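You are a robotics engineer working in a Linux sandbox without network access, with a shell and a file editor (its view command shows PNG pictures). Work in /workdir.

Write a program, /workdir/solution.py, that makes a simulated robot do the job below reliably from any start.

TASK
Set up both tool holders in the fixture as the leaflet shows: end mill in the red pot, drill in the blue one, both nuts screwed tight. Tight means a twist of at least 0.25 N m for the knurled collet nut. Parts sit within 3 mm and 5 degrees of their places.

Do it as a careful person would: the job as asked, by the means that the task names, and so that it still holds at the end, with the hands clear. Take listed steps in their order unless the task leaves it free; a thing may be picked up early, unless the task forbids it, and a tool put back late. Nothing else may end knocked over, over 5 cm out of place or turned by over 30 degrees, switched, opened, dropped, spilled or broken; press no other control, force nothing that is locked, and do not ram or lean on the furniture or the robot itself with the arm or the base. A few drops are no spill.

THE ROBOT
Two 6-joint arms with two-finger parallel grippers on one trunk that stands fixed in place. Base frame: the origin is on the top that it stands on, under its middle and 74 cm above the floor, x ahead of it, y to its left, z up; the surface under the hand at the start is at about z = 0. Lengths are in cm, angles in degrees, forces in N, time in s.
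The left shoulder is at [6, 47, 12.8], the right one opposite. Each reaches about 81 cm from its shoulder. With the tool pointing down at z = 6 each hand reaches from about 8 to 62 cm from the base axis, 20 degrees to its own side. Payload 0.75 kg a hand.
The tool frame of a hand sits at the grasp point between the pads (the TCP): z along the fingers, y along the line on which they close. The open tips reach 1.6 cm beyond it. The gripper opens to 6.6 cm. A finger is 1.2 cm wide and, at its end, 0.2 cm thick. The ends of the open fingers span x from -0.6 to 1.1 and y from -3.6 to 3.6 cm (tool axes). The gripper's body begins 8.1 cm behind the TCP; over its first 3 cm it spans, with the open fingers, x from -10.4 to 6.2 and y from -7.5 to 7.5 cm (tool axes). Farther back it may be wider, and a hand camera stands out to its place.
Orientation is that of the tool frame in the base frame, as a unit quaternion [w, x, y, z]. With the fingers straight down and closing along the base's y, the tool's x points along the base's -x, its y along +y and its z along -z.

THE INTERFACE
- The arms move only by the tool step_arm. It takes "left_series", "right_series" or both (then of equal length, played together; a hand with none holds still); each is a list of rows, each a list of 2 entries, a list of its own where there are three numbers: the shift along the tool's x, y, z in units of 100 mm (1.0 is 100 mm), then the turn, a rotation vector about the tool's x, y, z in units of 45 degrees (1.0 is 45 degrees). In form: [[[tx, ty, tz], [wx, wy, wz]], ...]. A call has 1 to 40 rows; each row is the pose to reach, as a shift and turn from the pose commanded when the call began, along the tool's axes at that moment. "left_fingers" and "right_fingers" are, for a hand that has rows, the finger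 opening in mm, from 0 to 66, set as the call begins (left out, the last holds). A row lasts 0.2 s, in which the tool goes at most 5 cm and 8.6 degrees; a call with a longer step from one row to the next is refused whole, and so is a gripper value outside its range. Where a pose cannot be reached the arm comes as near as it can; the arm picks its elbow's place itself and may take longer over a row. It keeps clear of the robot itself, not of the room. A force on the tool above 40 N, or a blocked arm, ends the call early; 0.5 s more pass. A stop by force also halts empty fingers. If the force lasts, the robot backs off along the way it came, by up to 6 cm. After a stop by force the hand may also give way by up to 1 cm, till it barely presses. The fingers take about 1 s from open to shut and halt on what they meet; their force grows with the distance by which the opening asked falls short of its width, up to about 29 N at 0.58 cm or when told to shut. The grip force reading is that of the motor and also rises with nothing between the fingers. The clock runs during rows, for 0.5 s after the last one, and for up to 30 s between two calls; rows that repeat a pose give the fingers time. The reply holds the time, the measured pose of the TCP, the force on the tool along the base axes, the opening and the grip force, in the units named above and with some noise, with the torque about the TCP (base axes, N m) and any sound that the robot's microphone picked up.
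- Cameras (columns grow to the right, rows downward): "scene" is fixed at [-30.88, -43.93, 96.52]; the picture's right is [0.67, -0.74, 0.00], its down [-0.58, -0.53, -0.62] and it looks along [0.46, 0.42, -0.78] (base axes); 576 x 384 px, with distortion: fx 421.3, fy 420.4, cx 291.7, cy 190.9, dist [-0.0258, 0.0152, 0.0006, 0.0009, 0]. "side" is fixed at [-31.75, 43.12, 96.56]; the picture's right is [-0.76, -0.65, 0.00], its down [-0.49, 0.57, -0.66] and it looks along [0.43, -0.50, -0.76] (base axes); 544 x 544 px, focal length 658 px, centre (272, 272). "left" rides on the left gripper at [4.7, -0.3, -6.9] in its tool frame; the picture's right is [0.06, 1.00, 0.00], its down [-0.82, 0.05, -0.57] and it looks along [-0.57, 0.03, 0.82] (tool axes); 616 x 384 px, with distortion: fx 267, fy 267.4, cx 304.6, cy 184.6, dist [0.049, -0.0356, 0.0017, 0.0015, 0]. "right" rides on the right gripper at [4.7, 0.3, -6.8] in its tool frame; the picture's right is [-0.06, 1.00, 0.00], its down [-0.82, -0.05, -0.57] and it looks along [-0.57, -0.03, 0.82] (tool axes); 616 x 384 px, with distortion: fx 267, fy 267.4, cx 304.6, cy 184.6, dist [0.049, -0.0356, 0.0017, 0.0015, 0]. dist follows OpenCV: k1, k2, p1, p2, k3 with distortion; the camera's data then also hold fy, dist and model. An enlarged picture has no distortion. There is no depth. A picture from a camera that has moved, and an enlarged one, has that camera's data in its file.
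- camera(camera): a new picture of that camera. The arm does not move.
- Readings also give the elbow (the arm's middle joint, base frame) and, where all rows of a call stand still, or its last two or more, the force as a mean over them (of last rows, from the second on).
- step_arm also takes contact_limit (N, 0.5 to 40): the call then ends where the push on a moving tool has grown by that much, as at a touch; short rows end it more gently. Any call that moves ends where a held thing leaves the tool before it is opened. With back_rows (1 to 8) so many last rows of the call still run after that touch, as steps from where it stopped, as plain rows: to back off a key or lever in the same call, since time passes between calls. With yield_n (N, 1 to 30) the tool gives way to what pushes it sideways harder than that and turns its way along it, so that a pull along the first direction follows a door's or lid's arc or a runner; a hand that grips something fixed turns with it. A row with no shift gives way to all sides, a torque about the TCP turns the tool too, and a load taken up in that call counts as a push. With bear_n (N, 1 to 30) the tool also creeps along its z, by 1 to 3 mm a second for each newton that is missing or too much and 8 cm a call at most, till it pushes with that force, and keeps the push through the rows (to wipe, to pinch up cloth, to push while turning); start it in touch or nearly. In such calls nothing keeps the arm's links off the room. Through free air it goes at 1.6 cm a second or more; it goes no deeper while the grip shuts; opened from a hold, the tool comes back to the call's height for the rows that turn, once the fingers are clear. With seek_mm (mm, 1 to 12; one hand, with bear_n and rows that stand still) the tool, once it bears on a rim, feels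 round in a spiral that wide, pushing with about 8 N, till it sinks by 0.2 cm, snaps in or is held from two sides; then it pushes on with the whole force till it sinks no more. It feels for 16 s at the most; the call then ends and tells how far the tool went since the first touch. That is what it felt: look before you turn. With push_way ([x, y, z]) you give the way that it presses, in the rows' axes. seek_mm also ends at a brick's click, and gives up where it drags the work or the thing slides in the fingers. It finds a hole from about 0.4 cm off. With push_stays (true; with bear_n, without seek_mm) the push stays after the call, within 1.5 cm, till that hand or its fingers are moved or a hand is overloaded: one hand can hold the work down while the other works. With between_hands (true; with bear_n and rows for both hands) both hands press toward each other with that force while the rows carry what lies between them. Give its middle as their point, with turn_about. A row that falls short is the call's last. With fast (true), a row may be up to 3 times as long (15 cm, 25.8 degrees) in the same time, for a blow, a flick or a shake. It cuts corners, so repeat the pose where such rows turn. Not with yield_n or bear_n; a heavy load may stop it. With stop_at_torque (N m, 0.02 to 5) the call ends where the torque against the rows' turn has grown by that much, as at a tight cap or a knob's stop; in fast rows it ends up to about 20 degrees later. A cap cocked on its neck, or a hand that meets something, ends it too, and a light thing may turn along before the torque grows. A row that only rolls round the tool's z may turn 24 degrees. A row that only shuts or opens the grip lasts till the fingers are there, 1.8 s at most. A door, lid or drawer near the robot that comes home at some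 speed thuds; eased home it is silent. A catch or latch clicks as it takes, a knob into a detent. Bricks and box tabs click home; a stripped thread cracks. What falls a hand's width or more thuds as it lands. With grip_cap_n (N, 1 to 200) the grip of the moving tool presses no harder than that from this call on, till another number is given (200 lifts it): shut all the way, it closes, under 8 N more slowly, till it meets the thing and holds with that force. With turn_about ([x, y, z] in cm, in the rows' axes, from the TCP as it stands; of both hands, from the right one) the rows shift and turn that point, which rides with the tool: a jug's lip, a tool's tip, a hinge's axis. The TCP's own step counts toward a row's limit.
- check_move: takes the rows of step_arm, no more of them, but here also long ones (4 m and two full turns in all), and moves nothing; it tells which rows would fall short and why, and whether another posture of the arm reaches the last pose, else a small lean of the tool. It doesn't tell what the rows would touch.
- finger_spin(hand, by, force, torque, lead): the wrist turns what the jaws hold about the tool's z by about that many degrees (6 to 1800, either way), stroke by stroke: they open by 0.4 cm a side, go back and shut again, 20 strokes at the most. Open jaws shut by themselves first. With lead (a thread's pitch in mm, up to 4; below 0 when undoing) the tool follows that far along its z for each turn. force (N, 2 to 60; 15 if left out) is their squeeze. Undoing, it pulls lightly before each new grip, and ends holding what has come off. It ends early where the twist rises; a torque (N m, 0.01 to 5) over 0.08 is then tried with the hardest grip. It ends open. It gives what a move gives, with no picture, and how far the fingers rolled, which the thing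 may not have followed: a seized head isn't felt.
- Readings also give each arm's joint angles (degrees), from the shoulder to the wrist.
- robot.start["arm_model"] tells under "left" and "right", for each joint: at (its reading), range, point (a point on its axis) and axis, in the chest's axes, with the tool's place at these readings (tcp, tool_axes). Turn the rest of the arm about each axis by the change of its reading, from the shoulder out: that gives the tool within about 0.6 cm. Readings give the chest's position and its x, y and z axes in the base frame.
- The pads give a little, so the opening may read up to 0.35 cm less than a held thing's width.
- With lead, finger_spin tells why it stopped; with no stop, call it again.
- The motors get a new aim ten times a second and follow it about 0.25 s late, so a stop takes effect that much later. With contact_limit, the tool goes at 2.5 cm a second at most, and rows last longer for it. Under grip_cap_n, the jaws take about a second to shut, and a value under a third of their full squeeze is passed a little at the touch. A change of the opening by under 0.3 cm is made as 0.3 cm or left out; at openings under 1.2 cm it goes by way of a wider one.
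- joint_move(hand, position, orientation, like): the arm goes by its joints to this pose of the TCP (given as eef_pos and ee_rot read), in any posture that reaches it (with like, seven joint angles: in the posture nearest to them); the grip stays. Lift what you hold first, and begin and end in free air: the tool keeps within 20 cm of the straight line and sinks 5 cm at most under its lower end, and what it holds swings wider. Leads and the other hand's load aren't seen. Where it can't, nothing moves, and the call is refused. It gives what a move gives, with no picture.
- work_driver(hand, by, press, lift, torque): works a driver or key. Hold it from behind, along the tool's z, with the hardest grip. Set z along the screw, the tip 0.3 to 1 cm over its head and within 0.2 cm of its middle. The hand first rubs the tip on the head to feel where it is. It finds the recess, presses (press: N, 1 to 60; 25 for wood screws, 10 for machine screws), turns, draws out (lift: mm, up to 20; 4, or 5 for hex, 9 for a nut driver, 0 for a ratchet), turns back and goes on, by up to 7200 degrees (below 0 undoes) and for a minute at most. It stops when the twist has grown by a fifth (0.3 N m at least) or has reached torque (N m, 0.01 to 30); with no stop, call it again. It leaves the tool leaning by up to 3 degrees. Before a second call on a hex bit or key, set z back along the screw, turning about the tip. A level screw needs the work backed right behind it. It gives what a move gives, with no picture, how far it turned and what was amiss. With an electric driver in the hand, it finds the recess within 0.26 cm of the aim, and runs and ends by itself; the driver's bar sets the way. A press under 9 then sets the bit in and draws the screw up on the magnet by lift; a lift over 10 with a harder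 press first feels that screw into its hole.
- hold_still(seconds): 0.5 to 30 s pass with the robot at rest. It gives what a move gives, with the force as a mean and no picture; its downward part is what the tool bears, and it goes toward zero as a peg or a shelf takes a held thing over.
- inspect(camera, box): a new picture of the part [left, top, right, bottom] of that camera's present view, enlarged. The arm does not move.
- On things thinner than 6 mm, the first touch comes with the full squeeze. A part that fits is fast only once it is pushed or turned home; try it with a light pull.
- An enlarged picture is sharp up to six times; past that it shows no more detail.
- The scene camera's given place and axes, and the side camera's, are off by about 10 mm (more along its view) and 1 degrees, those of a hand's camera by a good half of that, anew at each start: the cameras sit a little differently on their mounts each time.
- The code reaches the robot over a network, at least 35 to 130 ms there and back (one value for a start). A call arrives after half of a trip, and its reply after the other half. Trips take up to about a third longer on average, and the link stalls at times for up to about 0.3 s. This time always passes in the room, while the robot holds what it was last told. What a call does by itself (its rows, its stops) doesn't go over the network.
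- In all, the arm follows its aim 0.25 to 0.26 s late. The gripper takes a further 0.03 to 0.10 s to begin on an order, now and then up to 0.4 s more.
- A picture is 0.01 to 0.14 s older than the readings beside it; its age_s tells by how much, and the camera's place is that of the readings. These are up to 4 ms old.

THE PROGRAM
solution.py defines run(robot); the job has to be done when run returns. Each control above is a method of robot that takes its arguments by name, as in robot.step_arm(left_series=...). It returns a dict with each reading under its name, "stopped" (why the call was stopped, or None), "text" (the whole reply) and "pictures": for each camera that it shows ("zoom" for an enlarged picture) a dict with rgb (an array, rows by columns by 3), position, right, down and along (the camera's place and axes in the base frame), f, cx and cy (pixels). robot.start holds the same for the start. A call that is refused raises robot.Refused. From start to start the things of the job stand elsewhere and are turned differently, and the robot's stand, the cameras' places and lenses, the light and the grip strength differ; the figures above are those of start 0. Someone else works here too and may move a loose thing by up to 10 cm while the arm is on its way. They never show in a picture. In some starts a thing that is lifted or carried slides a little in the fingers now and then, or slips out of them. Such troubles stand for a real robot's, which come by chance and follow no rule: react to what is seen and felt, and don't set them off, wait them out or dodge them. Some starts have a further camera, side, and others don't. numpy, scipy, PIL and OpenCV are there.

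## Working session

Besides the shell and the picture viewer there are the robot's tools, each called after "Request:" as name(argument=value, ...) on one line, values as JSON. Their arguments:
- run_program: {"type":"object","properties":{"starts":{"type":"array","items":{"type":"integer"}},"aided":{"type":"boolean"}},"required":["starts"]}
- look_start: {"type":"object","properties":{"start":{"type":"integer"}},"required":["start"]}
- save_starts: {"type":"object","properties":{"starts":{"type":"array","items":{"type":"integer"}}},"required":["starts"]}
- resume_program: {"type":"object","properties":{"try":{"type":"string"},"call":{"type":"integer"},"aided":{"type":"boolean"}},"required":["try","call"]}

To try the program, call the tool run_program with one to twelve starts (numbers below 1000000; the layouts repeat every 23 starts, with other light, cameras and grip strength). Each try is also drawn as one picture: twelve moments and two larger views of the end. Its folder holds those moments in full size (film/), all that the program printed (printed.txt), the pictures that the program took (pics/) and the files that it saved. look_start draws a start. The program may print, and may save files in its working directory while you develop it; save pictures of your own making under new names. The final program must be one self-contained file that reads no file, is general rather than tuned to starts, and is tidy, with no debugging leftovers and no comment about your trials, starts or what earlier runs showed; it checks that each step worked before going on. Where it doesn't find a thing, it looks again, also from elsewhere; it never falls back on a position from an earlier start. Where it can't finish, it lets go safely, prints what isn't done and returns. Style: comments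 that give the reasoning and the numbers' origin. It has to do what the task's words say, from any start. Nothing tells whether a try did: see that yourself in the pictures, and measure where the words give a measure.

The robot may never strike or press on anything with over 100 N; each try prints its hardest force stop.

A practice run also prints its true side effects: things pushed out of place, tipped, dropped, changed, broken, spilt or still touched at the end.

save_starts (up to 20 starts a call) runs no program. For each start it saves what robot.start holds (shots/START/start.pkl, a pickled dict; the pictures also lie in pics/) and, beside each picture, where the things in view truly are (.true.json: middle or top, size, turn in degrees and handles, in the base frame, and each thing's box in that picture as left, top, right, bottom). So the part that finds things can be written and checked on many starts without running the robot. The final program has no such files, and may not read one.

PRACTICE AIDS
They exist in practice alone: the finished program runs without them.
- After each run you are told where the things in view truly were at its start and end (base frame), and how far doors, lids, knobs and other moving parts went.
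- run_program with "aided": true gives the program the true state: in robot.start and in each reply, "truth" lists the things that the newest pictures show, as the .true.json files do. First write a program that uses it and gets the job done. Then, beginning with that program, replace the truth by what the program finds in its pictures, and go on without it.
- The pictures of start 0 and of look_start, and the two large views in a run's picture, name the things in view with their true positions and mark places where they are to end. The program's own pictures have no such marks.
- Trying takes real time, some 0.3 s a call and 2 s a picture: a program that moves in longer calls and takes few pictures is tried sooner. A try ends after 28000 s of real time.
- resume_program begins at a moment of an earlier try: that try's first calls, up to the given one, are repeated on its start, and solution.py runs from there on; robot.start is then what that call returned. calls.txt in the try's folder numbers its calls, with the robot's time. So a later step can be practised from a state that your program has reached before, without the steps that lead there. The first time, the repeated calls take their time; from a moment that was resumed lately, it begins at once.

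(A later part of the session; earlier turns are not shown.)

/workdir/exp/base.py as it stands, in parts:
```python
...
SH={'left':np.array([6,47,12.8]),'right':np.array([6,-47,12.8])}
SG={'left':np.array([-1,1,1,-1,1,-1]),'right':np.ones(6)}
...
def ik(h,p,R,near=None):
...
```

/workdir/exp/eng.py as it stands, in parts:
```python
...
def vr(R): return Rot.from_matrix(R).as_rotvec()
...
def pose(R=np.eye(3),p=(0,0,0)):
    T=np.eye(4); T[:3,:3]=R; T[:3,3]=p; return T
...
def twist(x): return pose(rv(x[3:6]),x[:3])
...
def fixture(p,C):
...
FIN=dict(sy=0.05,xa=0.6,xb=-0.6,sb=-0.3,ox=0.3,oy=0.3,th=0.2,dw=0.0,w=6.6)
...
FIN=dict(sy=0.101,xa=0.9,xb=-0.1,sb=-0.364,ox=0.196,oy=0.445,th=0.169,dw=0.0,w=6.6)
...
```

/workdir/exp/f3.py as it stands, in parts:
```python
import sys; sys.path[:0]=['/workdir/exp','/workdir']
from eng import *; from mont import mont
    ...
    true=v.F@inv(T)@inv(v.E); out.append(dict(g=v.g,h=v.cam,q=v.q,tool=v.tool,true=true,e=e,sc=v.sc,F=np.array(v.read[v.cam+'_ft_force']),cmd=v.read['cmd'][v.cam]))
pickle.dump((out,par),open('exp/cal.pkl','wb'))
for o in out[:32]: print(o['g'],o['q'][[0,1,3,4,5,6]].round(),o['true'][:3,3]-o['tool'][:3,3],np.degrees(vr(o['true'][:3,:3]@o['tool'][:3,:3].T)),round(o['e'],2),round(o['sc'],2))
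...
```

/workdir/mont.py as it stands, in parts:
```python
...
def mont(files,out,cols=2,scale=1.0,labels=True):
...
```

View /workdir/v/a.png

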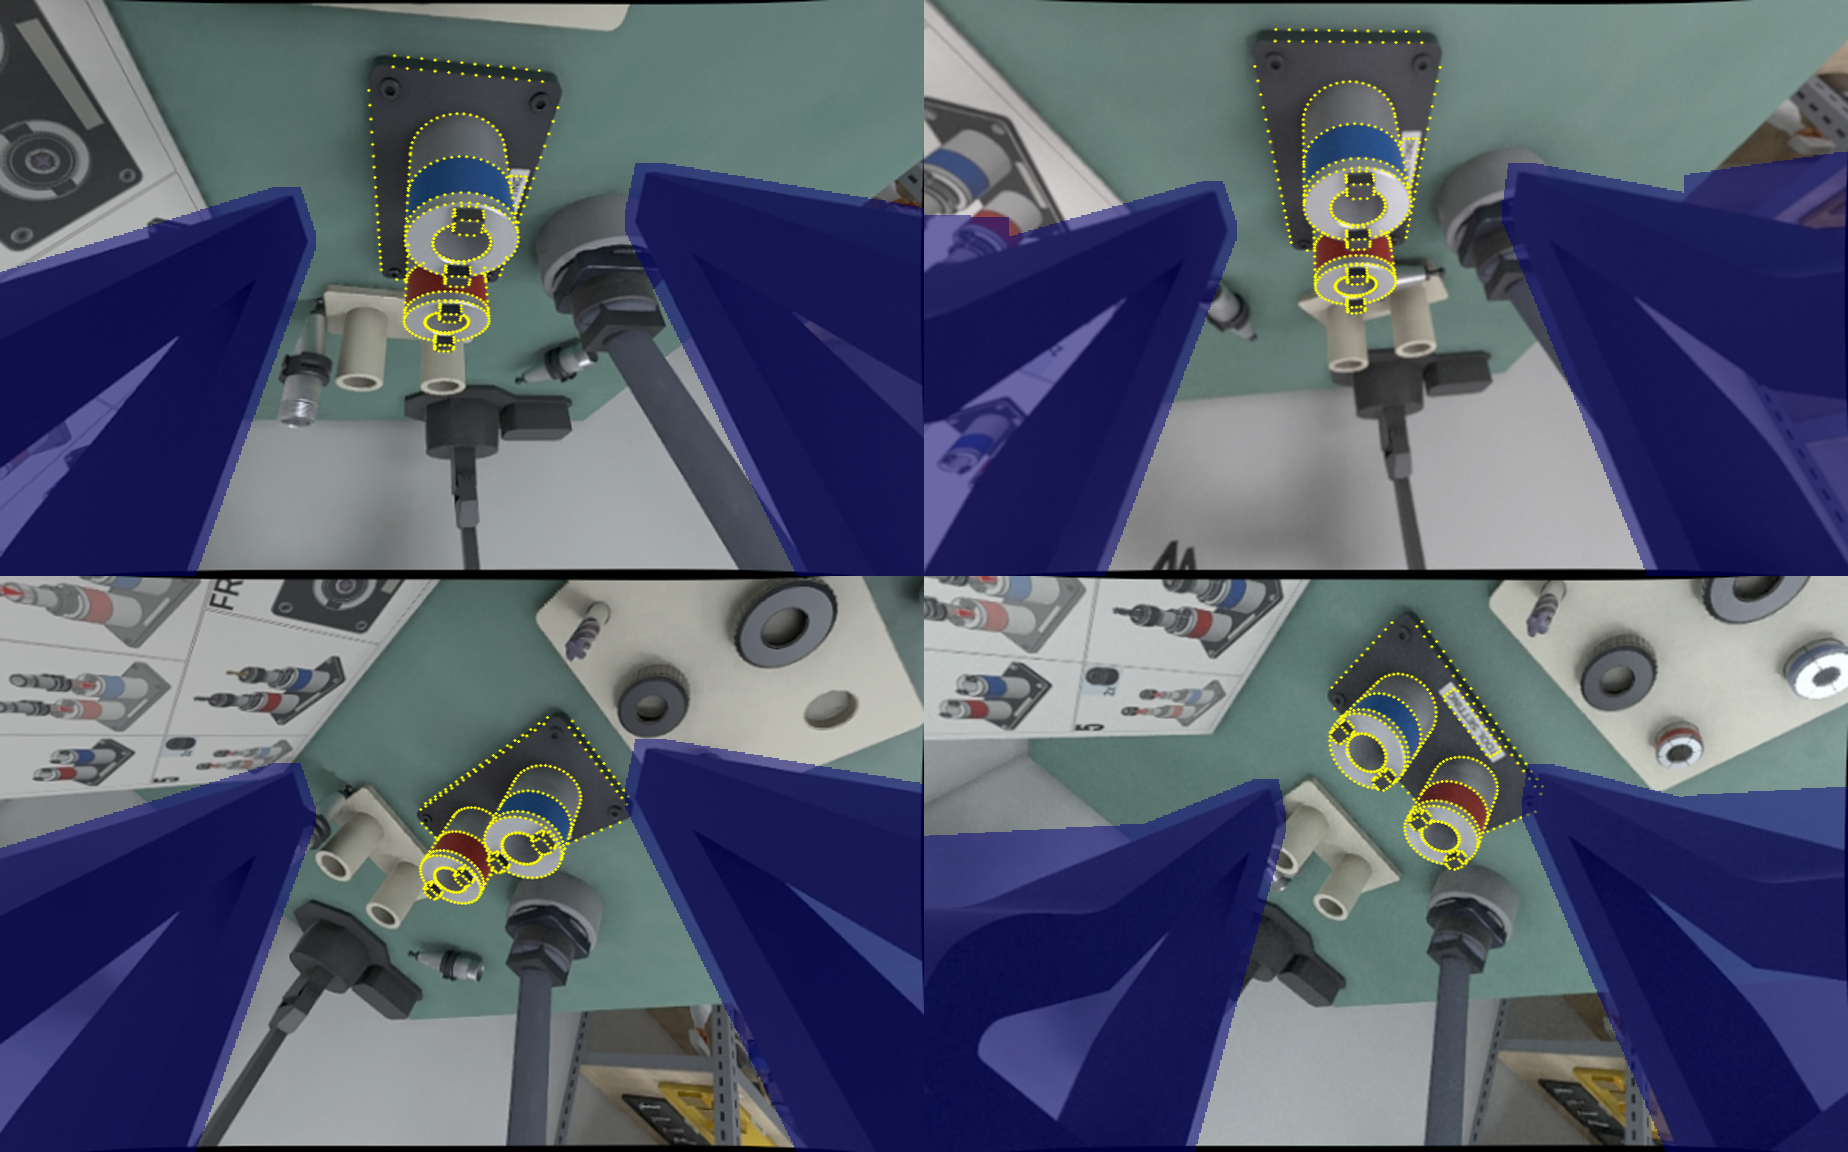

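```bash
cd /workdir; cat > exp/f4.py <<'E'
import sys; sys.path[:0]=['/workdir/exp','/workdir']
from eng import *
import base
out,par=pickle.load(open('exp/cal.pkl','rb'))
def chain(h,q):
    Rz,Ry=base.Rz,base.Ry
    R0=Rz(q[0]); R1=R0@Ry(q[1]); e=base.SH[h]+R1@[5.955,0,30]; R2=R1@Ry(q[2]); w=e+R2@[0,0,30]; R3=R2@Rz(q[3]); R4=R3@Ry(q[4]); R5=R4@Rz(q[5]); p=w+R5@[0,0,20]
    ax=[R0[:,2],R0[:,1],R1[:,1],R2[:,2],R3[:,1],R4[:,2]]; pt=[base.SH[h],base.SH[h],e,w,w,w]
    ms=[(0.8,(base.SH[h]+e)/2+R1@[0,0,6],2),(0.75,e+R2@[0,0,16],4),(0.8,w+R5@[-1,0,10],6)]
    tau=np.array([sum(m*9.8*np.cross((c-pt[j])/100,[0,0,-1])@ax[j] for m,c,k in ms if j<k) for j in range(6)])
    return pose(R5,p),tau
for g in range(6):
    O=[o for o in out if o['g']==g]; h=O[0]['h']
    Q=[]
    for o in O:
        q=o['q'][[0,1,3,4,5,6]]*base.SG[h]; Q.append(base.ik(h,o['tool'][:3,3],o['tool'][:3,:3],q))
    tau=[chain(h,q)[1] for q in Q]
    lag=[base.ik(h,*o['cmd'],q)-q for o,q in zip(O,Q)]
    for name,use in (('offs+he',[1,0,1,0,0,0]),('+grav',[1,1,1,0,0,0]),('+base',[1,1,1,1,0,0]),('+gain',[1,1,1,1,1,0]),('+lag',[1,1,1,1,0,1])):
        u=np.repeat(use,6)
        def res(x,full=True):
            x=x*u; r=[]
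            for o,q,t,l in zip(O,Q,tau,lag):
                T=twist(x[18:24]*[1,1,1,.01745,.01745,.01745])@chain(h,q+x[:6]+x[6:12]*t+x[24:30]*(q-np.mean(Q,0))/60+x[30:]*l)[0]@twist(x[12:18]*[1,1,1,.01745,.01745,.01745])
                r.append(np.r_[(T[:3,3]-o['true'][:3,3])/.05,np.degrees(vr(T[:3,:3]@o['true'][:3,:3].T))/.15])
            return np.r_[np.ravel(r),x/np.r_[[4]*6,[1]*6,[.2]*3,[.4]*3,[.3]*6,[1]*6,[1]*6]] if full else np.array(r)*[.05,.05,.05,.15,.15,.15]
        s=least_squares(res,np.zeros(36),loss='soft_l1',max_nfev=15); r=res(s.x,False)
        print(g,name,'rms',np.sqrt((r**2).mean(0)),*[s.x[6*i:6*i+6] for i in range(6) if use[i] and (name in('offs+he','+grav') or i>2)])
E
time python3 exp/f4.py
```

```text
0 offs+he rms [0.06 0.08 0.09 0.09 0.1  0.06] [ 1.46  0.34  0.03 -4.17 -0.91 -2.23] [-0.09 -0.    0.22 -0.19 -0.11 -0.02]
0 +grav rms [0.06 0.07 0.06 0.14 0.11 0.05] [ 1.46  0.38 -2.73 -4.17 -0.85 -2.23] [-0.   -0.01  0.74  0.2  -0.15 -0.12] [-0.1   0.01  0.23 -0.21 -0.12 -0.02]
0 +base rms [0.06 0.03 0.03 0.06 0.04 0.06] [ 0.01  0.65 -0.13  0.02  0.29 -0.29]
0 +gain rms [0.05 0.03 0.04 0.07 0.04 0.05] [-0.01  0.67 -0.08  0.09  0.3  -0.24] [-0.14  0.15 -0.1  -0.07  0.05  0.01]
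0 +lag rms [0.02 0.02 0.03 0.07 0.05 0.04] [-0.01  0.54 -0.21  0.08  0.02  0.03] [-0.    0.01  0.04 -0.   -0.05  0.01]
1 offs+he rms [0.06 0.04 0.03 0.15 0.1  0.09] [ 0.9  -0.39  0.77 -1.81  0.12  1.12] [-0.    0.06  0.15  0.24 -0.17  0.01]
1 +grav rms [0.05 0.04 0.03 0.12 0.11 0.08] [ 0.92 -0.67  0.85 -1.87  0.19  1.17] [-0.    0.04 -0.02  0.35 -0.13 -0.07] [-0.02  0.06  0.18  0.21 -0.19  0.01]
1 +base rms [0.03 0.02 0.02 0.07 0.07 0.05] [ 0.13  0.03 -0.24 -0.32  0.05 -0.09]
1 +gain rms [0.02 0.02 0.02 0.07 0.07 0.06] [ 0.13 -0.01 -0.28 -0.26  0.07 -0.1 ] [ 0.27  0.49  0.17 -0.07  0.15  0.05]
1 +lag rms [0.02 0.02 0.02 0.07 0.07 0.06] [ 0.13  0.01 -0.25 -0.31  0.03 -0.1 ] [ 0.06 -0.01 -0.01  0.22  0.04  0.04]
2 offs+he rms [0.04 0.06 0.09 0.11 0.11 0.1 ] [ 0.31 -0.4   0.23 -0.05 -0.97 -1.  ] [ 0.01  0.05  0.09 -0.3  -0.2  -0.01]
2 +grav rms [0.04 0.06 0.08 0.11 0.12 0.11] [ 0.3  -0.25  1.31 -0.01 -1.02 -1.01] [-0.   -0.03 -0.3   0.17  0.36 -0.29] [ 0.    0.05  0.09 -0.27 -0.22 -0.01]
2 +base rms [0.03 0.03 0.03 0.09 0.09 0.05] [-0.36  0.08  0.05  0.39  0.55 -0.23]
2 +gain rms [0.02 0.03 0.03 0.09 0.09 0.04] [-0.33  0.08  0.02  0.32  0.53 -0.21] [0.22 0.19 0.09 0.02 0.03 0.02]
2 +lag rms [0.03 0.03 0.03 0.09 0.09 0.04] [-0.33  0.08  0.04  0.37  0.49 -0.21] [ 0.07  0.03  0.05  0.05 -0.01  0.  ]
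3 offs+he rms [0.09 0.11 0.18 0.13 0.22 0.22] [-3.12  2.06 -1.17  9.15 -0.32 -4.43] [-0.15  0.05 -0.09  0.06 -0.14  0.18]
3 +grav rms [0.08 0.1  0.06 0.14 0.28 0.19] [-3.04  3.23 -1.85  9.34 -0.56 -4.45] [-0.   -0.17  0.25 -1.32 -0.35  0.17] [-0.17 -0.02 -0.23  0.21 -0.12  0.18]
3 +base rms [0.05 0.07 0.09 0.2  0.19 0.37] [-0.38 -0.72 -0.36  0.06 -1.   -0.95]
3 +gain rms [0.04 0.06 0.04 0.44 0.23 0.28] [-0.48 -0.56 -0.22  0.18 -0.43 -0.77] [-0.17 -0.23  0.49  0.28  0.24 -0.15]
3 +lag rms [0.05 0.06 0.04 0.11 0.17 0.21] [-0.04 -0.7  -0.23 -0.02 -0.17  0.  ] [ 0.1   0.02 -0.01  0.07 -0.1   0.19]
4 offs+he rms [0.06 0.05 0.06 0.13 0.17 0.11] [ 2.51  1.05 -0.58 -6.27 -0.41 -0.79] [-0.09  0.04  0.17 -0.02 -0.13 -0.01]
4 +grav rms [0.05 0.04 0.04 0.16 0.21 0.1 ] [ 2.5   1.25 -0.49 -6.27 -0.46 -0.57] [-0.   -0.04 -0.04 -0.24  0.46  0.06] [-0.07  0.04  0.18  0.01 -0.13 -0.23]
4 +base rms [0.05 0.03 0.07 0.09 0.22 0.11] [-0.38  0.35 -0.29 -0.02 -0.65  0.75]
4 +gain rms [0.04 0.03 0.09 0.14 0.18 0.11] [-0.31  0.23 -0.22 -0.11 -0.89  0.72] [ 0.31 -0.15  0.41  0.18 -0.08  0.08]
4 +lag rms [0.03 0.02 0.02 0.07 0.13 0.1 ] [ 0.48  0.51  0.05  0.15 -0.22 -0.82] [ 0.03  0.01 -0.02  0.45 -0.09  0.21]
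5 offs+he rms [0.09 0.12 0.08 0.17 0.12 0.19] [ 0.79 -0.87  1.14 -3.43 -2.07  1.  ] [ 0.05 -0.1   0.08  0.24 -0.46  0.01]
5 +grav rms [0.08 0.13 0.05 0.19 0.24 0.22] [ 0.85 -1.33  0.88 -3.64 -1.91  0.98] [-0.    0.08  0.07  0.16 -0.32 -0.31] [ 0.03 -0.1   0.04  0.16 -0.64  0.12]
5 +base rms [0.03 0.04 0.03 0.12 0.1  0.15] [-0.27 -0.01 -0.03 -0.67  0.12  0.43]
5 +gain rms [0.03 0.04 0.03 0.14 0.12 0.24] [-0.35 -0.11 -0.17 -0.76  0.29  0.29] [ 0.24  0.07  0.27  0.07 -0.23  0.03]
5 +lag rms [0.03 0.04 0.03 0.11 0.08 0.13] [-0.3  -0.02 -0.03 -0.69  0.17  0.41] [ 0.17  0.01  0.01  0.08  0.08 -0.03]
real	1m55.772s
user	1m53.559s
sys	0m0.207s
```

```bash
cd /workdir
cat > exp/f5.py <<'E'
import sys; sys.path[:0]=['/workdir/exp','/workdir']
from eng import *
import base
exec(open('exp/f4.py').read().split('for g in range(6)')[0].split('import base')[1])
for d in ('runs/005_start0','runs/005_start2','runs/005_start7'):
    L=pickle.load(open(d+'/log.pkl','rb'))
    for h in ('right','left'):
        D=[]; prev=None
        for n,kw,o in L[1:]:
            if n=='step_arm' and h+'_series' in kw:
                q=np.array(o[h+'_joint angles'])[[0,1,3,4,5,6]]*base.SG[h]; qc=base.ik(h,*o['cmd'][h],q)
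                if prev is not None: D.append((q-qc,qc-prev,chain(h,q)[1]))
                prev=qc
        e,dq,tau=[np.array(x) for x in zip(*D)]
        s=''
        for j in range(6):
            m=abs(dq[:,j])>3; A=np.c_[tau[m,j]+1e-6,-np.sign(dq[m,j])]
            if j in(0,): A=np.c_[np.ones(m.sum()),A[:,1]]
            if j in (1,2): A=np.c_[A,A[:,1]*abs(tau[m,j])]
            c=np.linalg.lstsq(A,e[m,j],rcond=None)[0]; s+=f' | j{j} {c} rms {np.std(A@c-e[m,j]):.2f}'
        print(d[-6:],h,s)
print(np.c_[e,dq,tau][:12])
E
python3 exp/f5.py
```

```text
start0 right  | j0 [0.28 0.18] rms 0.21 | j1 [0.23 0.24 0.19] rms 0.09 | j2 [ 0.08 -0.27  0.19] rms 0.13 | j3 [0.79 0.14] rms 0.19 | j4 [0.19 0.14] rms 0.22 | j5 [0.41 0.31] rms 0.22
start0 left  | j0 [-0.44  0.21] rms 0.12 | j1 [0.16 0.5  0.07] rms 0.14 | j2 [ 0.09 -0.2   0.13] rms 0.27 | j3 [ 5.26 -0.32] rms 0.59 | j4 [0.12 0.15] rms 0.21 | j5 [-0.12  0.13] rms 0.29
start2 right  | j0 [0.54 0.17] rms 0.19 | j1 [0.15 0.3  0.13] rms 0.13 | j2 [ 0.08 -0.56  0.26] rms 0.18 | j3 [ 5.35 -0.55] rms 0.55 | j4 [-0.3   0.13] rms 0.17 | j5 [1.41 0.21] rms 0.36
start2 left  | j0 [-0.34  0.21] rms 0.19 | j1 [0.18 0.67 0.08] rms 0.15 | j2 [ 0.15  0.49 -0.01] rms 0.23 | j3 [1.91 0.25] rms 0.34 | j4 [-0.18  0.25] rms 0.19 | j5 [2.22 0.06] rms 0.34
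start7 right  | j0 [0.51 0.14] rms 0.16 | j1 [0.15 0.36 0.1 ] rms 0.14 | j2 [ 0.08 -2.26  0.71] rms 0.19 | j3 [ 4.19 -0.42] rms 0.48 | j4 [-0.16  0.12] rms 0.24 | j5 [-0.09  0.07] rms 0.26
start7 left  | j0 [-0.48  0.13] rms 0.12 | j1 [0.19 0.03 0.18] rms 0.19 | j2 [ 0.04  2.14 -0.44] rms 0.20 | j3 [2.17 0.24] rms 0.44 | j4 [0.23 0.25] rms 0.14 | j5 [0.94 0.07] rms 0.31
[[ -0.45  -0.13   0.27   0.6   -0.53  -0.3    0.     0.     0.     0.     0.     0.     0.     4.41   3.43  -0.01  -0.05   0.  ]
 [ -0.45  -0.13   0.27   0.6   -0.53  -0.3    0.     0.     0.     0.     0.     0.     0.     4.41   3.43  -0.01  -0.05   0.  ]
 [ -0.45  -0.13   0.37   0.6   -0.53  -0.3    0.     0.     0.     0.     0.     0.     0.     4.41   3.43  -0.01  -0.05   0.  ]
 [ -0.22   0.16   0.89   1.17   0.01  -0.37 -23.23  22.9  -25.32  -5.47  -3.74  16.87   0.     6.83   3.48   0.08   0.01  -0.01]
 [ -0.44   2.42  -0.35   1.54   0.46  -0.89  -5.68 -21.15  42.04   9.44 -52.66 -60.98   0.     5.29   3.85  -0.11   0.38  -0.02]
 [ -0.66   0.14   0.62   1.35  -0.27  -0.8   17.51  22.98 -33.97  -7.32  27.93 110.82   0.     7.22   3.7    0.1    0.17   0.01]
 [ -0.53  -0.18   0.86   1.12  -0.35  -0.45   4.77  10.33 -23.84 -13.57  35.89   1.95   0.     7.65   3.27   0.26  -0.12  -0.02]
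 [ -0.46   2.56  -0.59   0.94   0.27   0.09   0.03  -7.85  14.05   1.08 -16.03 -99.34   0.     7.47   3.52   0.16   0.02  -0.01]
 [ -0.31   0.05   0.87   1.18  -0.3   -0.46  -4.65  12.81 -12.46   3.67  11.68  65.15   0.     8.13   3.36   0.18  -0.13  -0.02]
 [ -0.37   2.41  -0.63   1.49   0.42  -0.32  -1.74 -29.56  46.5   -0.91 -41.93  -7.94   0.     6.02   3.67   0.18   0.19  -0.01]
 [ -0.21   0.26   0.51   1.12   0.2   -0.25  -4.66   2.36  -1.44   0.47  -4.18 -90.37   0.     6.07   3.69   0.07   0.21  -0.02]
 [ -0.63   0.03   0.84   1.15  -0.2   -0.23   8.52  25.52 -57.13  -0.63  45.8   92.09   0.     7.98   3.34   0.18   0.07  -0.01]]
```

```bash
cd /workdir; cat > exp/c1.py <<'E'
import sys; sys.path[:0]=['/workdir/exp','/workdir']
from eng import *; from mont import mont
def sig(x): return 1/(1+np.exp(-np.clip(x,-30,30)))
def classes(rgb):
    l=np.log(cv2.GaussianBlur(rgb.astype(np.float32),(0,0),1.0)+4)
    u,v=l[...,0]-l[...,1],l[...,2]-l[...,1]
    g=(u<-0.22)&(u>-0.75)&(v<0.05)&(v>-0.4)&(l[...,1]>3.4)
    G=np.median(l[g],0)
    l=l-G; u=l[...,0]-l[...,1]-0.40; v=l[...,2]-l[...,1]-0.15; y=l.mean(-1)
    green=sig((-0.24-u)/.03)*sig((0.1-v)/.04)
    red=sig((u-0.45)/.08)*sig((v+0.45)/.1); blue=sig((v-0.35)/.05)*sig((-0.15-u)/.05); gold=sig((-0.55-v)/.06)*sig((u+.05)/.05)
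    rest=(1-green)*(1-red)*(1-blue)*(1-gold)
    dark=rest*sig((-0.35-y)/.08); cream=(rest-dark)*sig((u-v-0.11)/.02); steel=rest-dark-cream
    return dict(green=green,red=red,blue=blue,gold=gold,dark=dark,cream=cream,steel=steel),np.exp(G)-4,g.mean()
COL=dict(green=(0,140,0),red=(0,0,255),blue=(255,0,0),gold=(0,200,255),dark=(0,0,0),cream=(120,220,220),steel=(255,200,255))
ims=[]
fs=['runs/004_start2/pics/027_zoom.png','runs/004_start2/pics/038_zoom.png','runs/003_start0/pics/008_right.png','shots/5/pics/000_scene.png','shots/6/pics/000_scene.png','shots/16/pics/000_scene.png','shots/13/pics/000_scene.png',sorted(glob.glob('runs/005_start7/pics/*left.png'))[1],sorted(glob.glob('runs/005_start7/pics/*right.png'))[3]]
for f in fs:
    im=cv2.imread(f); c,G,fr=classes(im[...,::-1]); print(f,G,fr,np.log(G+4)-np.log(G[1]+4))
    ims+=[sum(c[k][...,None]*COL[k] for k in c).astype(np.uint8)]
mont(ims,'v/a.png',3)
for s in range(20):
    print(s,end=' ')
    for cam in ('scene','side','left','right'):
        c,G,fr=classes(cv2.imread(f'shots/{s}/pics/000_{cam}.png')[...,::-1]); print(int(G[1]),(np.log(G+4)-np.log(G[1]+4))[[0,2]],end=' ')
    print()
E
python3 exp/c1.py
```

```text
runs/004_start2/pics/027_zoom.png [64.09 81.55 72.87] 0.09876876370382864 [-0.23  0.   -0.11]
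runs/004_start2/pics/038_zoom.png [72.02 97.6  90.99] 0.40986237702546297 [-0.29  0.   -0.07]
runs/003_start0/pics/008_right.png [67.21 95.36 89.04] 0.3647143871753247 [-0.33  0.   -0.07]
shots/5/pics/000_scene.png [59.12 76.1  67.22] 0.1674216941550926 [-0.24  0.   -0.12]
shots/6/pics/000_scene.png [62.48 93.5  89.63] 0.2799705222800926 [-0.38  0.   -0.04]
shots/16/pics/000_scene.png [ 81.8  107.35  92.56] 0.3255343967013889 [-0.26  0.   -0.14]
shots/13/pics/000_scene.png [59.25 80.12 70.67] 0.23099772135416666 [-0.29  0.   -0.12]
runs/005_start7/pics/053_left.png [60.83 84.45 78.18] 0.39243438852813856 [-0.31  0.   -0.07]
runs/005_start7/pics/008_right.png [55.35 78.18 73.28] 0.2941609172077922 [-0.33  0.   -0.06]
0 80 [-0.27 -0.07] 81 [-0.28 -0.09] 84 [-0.25 -0.11] 95 [-0.34 -0.07] 
1 79 [-0.31 -0.1 ] 90 [-0.25 -0.09] 69 [-0.25 -0.13] 91 [-0.29 -0.1 ] 
2 86 [-0.3  -0.07] 99 [-0.27 -0.07] 75 [-0.23 -0.11] 87 [-0.26 -0.06] 
3 76 [-0.28 -0.09] 76 [-0.23 -0.12] 69 [-0.28 -0.08] 89 [-0.28 -0.08] 
4 86 [-0.29 -0.09] 90 [-0.27 -0.07] 79 [-0.31 -0.04] 90 [-0.28 -0.05] 
5 76 [-0.24 -0.12] 72 [-0.25 -0.08] 87 [-0.24 -0.12] 81 [-0.27 -0.09] 
6 93 [-0.38 -0.04] 88 [-0.35 -0.05] 92 [-0.29 -0.07] 114 [-0.31 -0.03] 
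7 79 [-0.35 -0.06] 86 [-0.34 -0.07] 87 [-0.32 -0.08] 83 [-0.32 -0.06] 
8 90 [-0.3  -0.09] 100 [-0.28 -0.1 ] 86 [-0.26 -0.11] 99 [-0.27 -0.1 ] 
9 88 [-0.3  -0.06] 81 [-0.31 -0.07] 93 [-0.26 -0.06] 90 [-0.32 -0.04] 
10 74 [-0.34 -0.07] 78 [-0.35 -0.05] 89 [-0.32 -0.06] 92 [-0.36 -0.04] 
11 101 [-0.35 -0.03] 99 [-0.34 -0.03] 99 [-0.27 -0.04] 103 [-0.36 -0.  ] 
12 87 [-0.33 -0.06] 91 [-0.29 -0.09] 85 [-0.3  -0.09] 95 [-0.22 -0.17] 
13 80 [-0.29 -0.12] 87 [-0.27 -0.13] 79 [-0.27 -0.11] 86 [-0.29 -0.12] 
14 78 [-0.29 -0.07] 88 [-0.24 -0.1 ] 104 [-0.28 -0.07] 87 [-0.28 -0.08] 
15 88 [-0.33 -0.08] 97 [-0.25 -0.15] 87 [-0.23 -0.17] 101 [-0.25 -0.11] 
16 107 [-0.26 -0.14] 108 [-0.25 -0.14] 106 [-0.25 -0.14] 119 [-0.24 -0.14] 
17 79 [-0.25 -0.11] 87 [-0.27 -0.1 ] 77 [-0.28 -0.11] 84 [-0.26 -0.1 ] 
18 117 [-0.28 -0.1 ] 98 [-0.25 -0.09] 93 [-0.24 -0.11] 109 [-0.24 -0.09] 
19 90 [-0.32 -0.05] 97 [-0.34 -0.04] 92 [-0.26 -0.06] 104 [-0.32 -0.03] 
```

View /workdir/v/a.png

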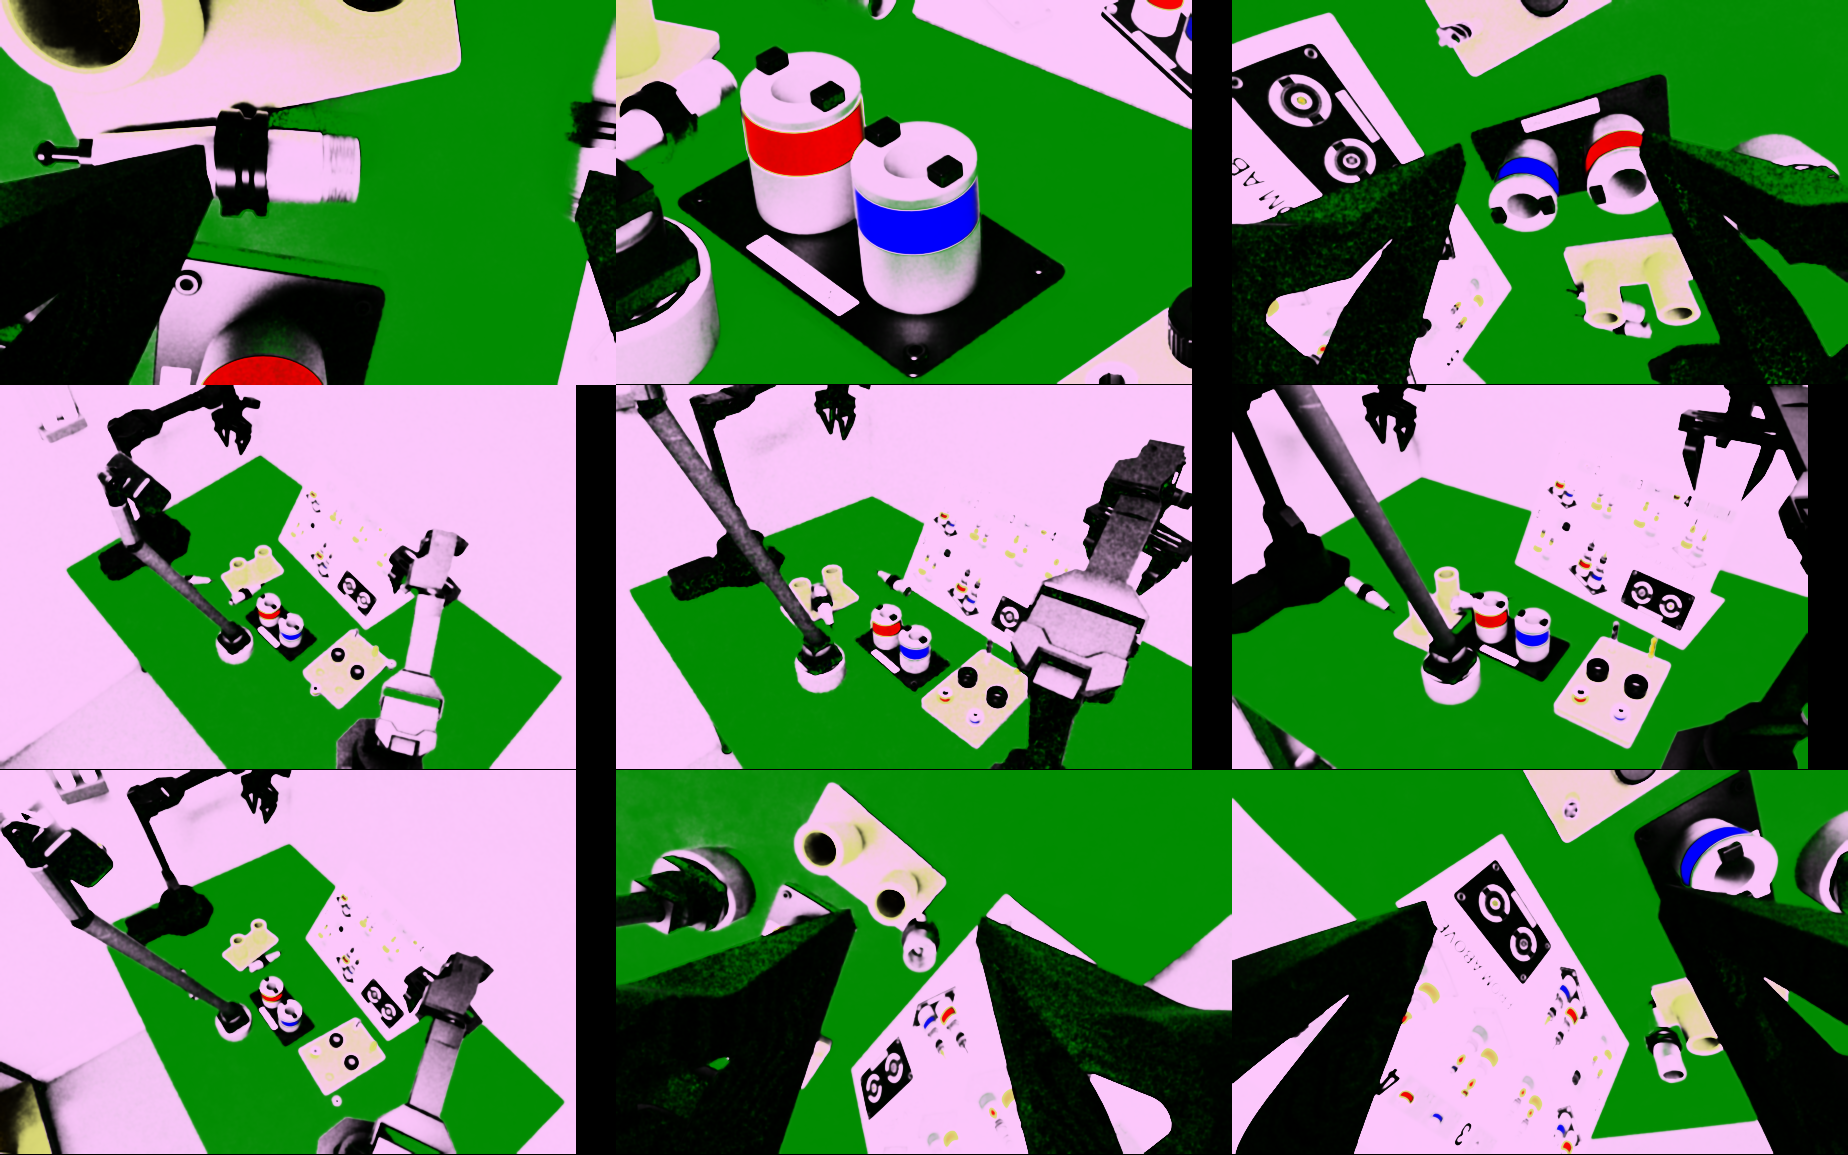

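```bash
cd /workdir && ls -la . exp src v runs shots | head -150
```

```text
.:
total 52
drwxr-xr-x  9 agent agent 4096 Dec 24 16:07 .
drwxr-xr-x 22 root  root  4096 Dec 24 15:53 ..
drwxr-xr-x  2 agent agent 4096 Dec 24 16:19 exp
-rw-r--r--  1 agent agent  815 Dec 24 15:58 mont.py
drwxr-xr-x  2 agent agent 4096 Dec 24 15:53 pics
drwxr-xr-x  8 agent agent 4096 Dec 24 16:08 runs
drwxr-xr-x 22 agent agent 4096 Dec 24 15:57 shots
-rw-r--r--  1 agent agent 6343 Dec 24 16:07 solution.py
drwxr-xr-x  2 agent agent 4096 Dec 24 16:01 src
drwxr-xr-x  3 agent agent 4096 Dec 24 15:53 start0
drwxr-xr-x  2 agent agent 4096 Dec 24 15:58 v

exp:
total 124
drwxr-xr-x 2 agent agent  4096 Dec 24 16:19 .
drwxr-xr-x 9 agent agent  4096 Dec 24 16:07 ..
-rw-r--r-- 1 agent agent  5036 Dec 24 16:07 base.py
-rw-r--r-- 1 agent agent  1770 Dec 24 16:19 c1.py
-rw-r--r-- 1 agent agent 66653 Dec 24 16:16 cal.pkl
-rw-r--r-- 1 agent agent 11620 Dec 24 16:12 eng.py
-rw-r--r-- 1 agent agent   410 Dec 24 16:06 f1.py
-rw-r--r-- 1 agent agent  2745 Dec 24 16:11 f2.py
-rw-r--r-- 1 agent agent  1493 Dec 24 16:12 f3.py
-rw-r--r-- 1 agent agent  1860 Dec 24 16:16 f4.py
-rw-r--r-- 1 agent agent  1050 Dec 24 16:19 f5.py
-rw-r--r-- 1 agent agent  1082 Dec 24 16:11 he.pkl

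runs:
total 32
drwxr-xr-x 8 agent agent 4096 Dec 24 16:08 .
drwxr-xr-x 9 agent agent 4096 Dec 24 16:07 ..
drwxr-xr-x 4 agent agent 4096 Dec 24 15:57 002_start0
drwxr-xr-x 4 agent agent 4096 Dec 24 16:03 003_start0
drwxr-xr-x 4 agent agent 4096 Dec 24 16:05 004_start2
drwxr-xr-x 4 agent agent 4096 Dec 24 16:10 005_start0
drwxr-xr-x 4 agent agent 4096 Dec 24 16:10 005_start2
drwxr-xr-x 4 agent agent 4096 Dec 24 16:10 005_start7

shots:
total 88
drwxr-xr-x 22 agent agent 4096 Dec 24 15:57 .
drwxr-xr-x  9 agent agent 4096 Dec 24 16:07 ..
drwxr-xr-x  3 agent agent 4096 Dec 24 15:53 0
drwxr-xr-x  3 agent agent 4096 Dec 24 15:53 1
drwxr-xr-x  3 agent agent 4096 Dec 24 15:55 10
drwxr-xr-x  3 agent agent 4096 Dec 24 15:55 11
drwxr-xr-x  3 agent agent 4096 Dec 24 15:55 12
drwxr-xr-x  3 agent agent 4096 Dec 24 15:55 13
drwxr-xr-x  3 agent agent 4096 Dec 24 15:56 14
drwxr-xr-x  3 agent agent 4096 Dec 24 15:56 15
drwxr-xr-x  3 agent agent 4096 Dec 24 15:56 16
drwxr-xr-x  3 agent agent 4096 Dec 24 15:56 17
drwxr-xr-x  3 agent agent 4096 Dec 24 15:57 18
drwxr-xr-x  3 agent agent 4096 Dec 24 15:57 19
drwxr-xr-x  3 agent agent 4096 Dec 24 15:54 2
drwxr-xr-x  3 agent agent 4096 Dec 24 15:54 3
drwxr-xr-x  3 agent agent 4096 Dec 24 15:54 4
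drwxr-xr-x  3 agent agent 4096 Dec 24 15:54 5
drwxr-xr-x  3 agent agent 4096 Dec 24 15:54 6
drwxr-xr-x  3 agent agent 4096 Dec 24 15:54 7
drwxr-xr-x  3 agent agent 4096 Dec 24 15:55 8
drwxr-xr-x  3 agent agent 4096 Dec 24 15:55 9

src:
total 8
drwxr-xr-x 2 agent agent 4096 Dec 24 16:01 .
drwxr-xr-x 9 agent agent 4096 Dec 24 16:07 ..

v:
total 4048
drwxr-xr-x 2 agent agent    4096 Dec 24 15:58 .
drwxr-xr-x 9 agent agent    4096 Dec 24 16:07 ..
-rw-r--r-- 1 agent agent 1881180 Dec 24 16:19 a.png
-rw-r--r-- 1 agent agent 2248947 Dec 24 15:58 b.png
```

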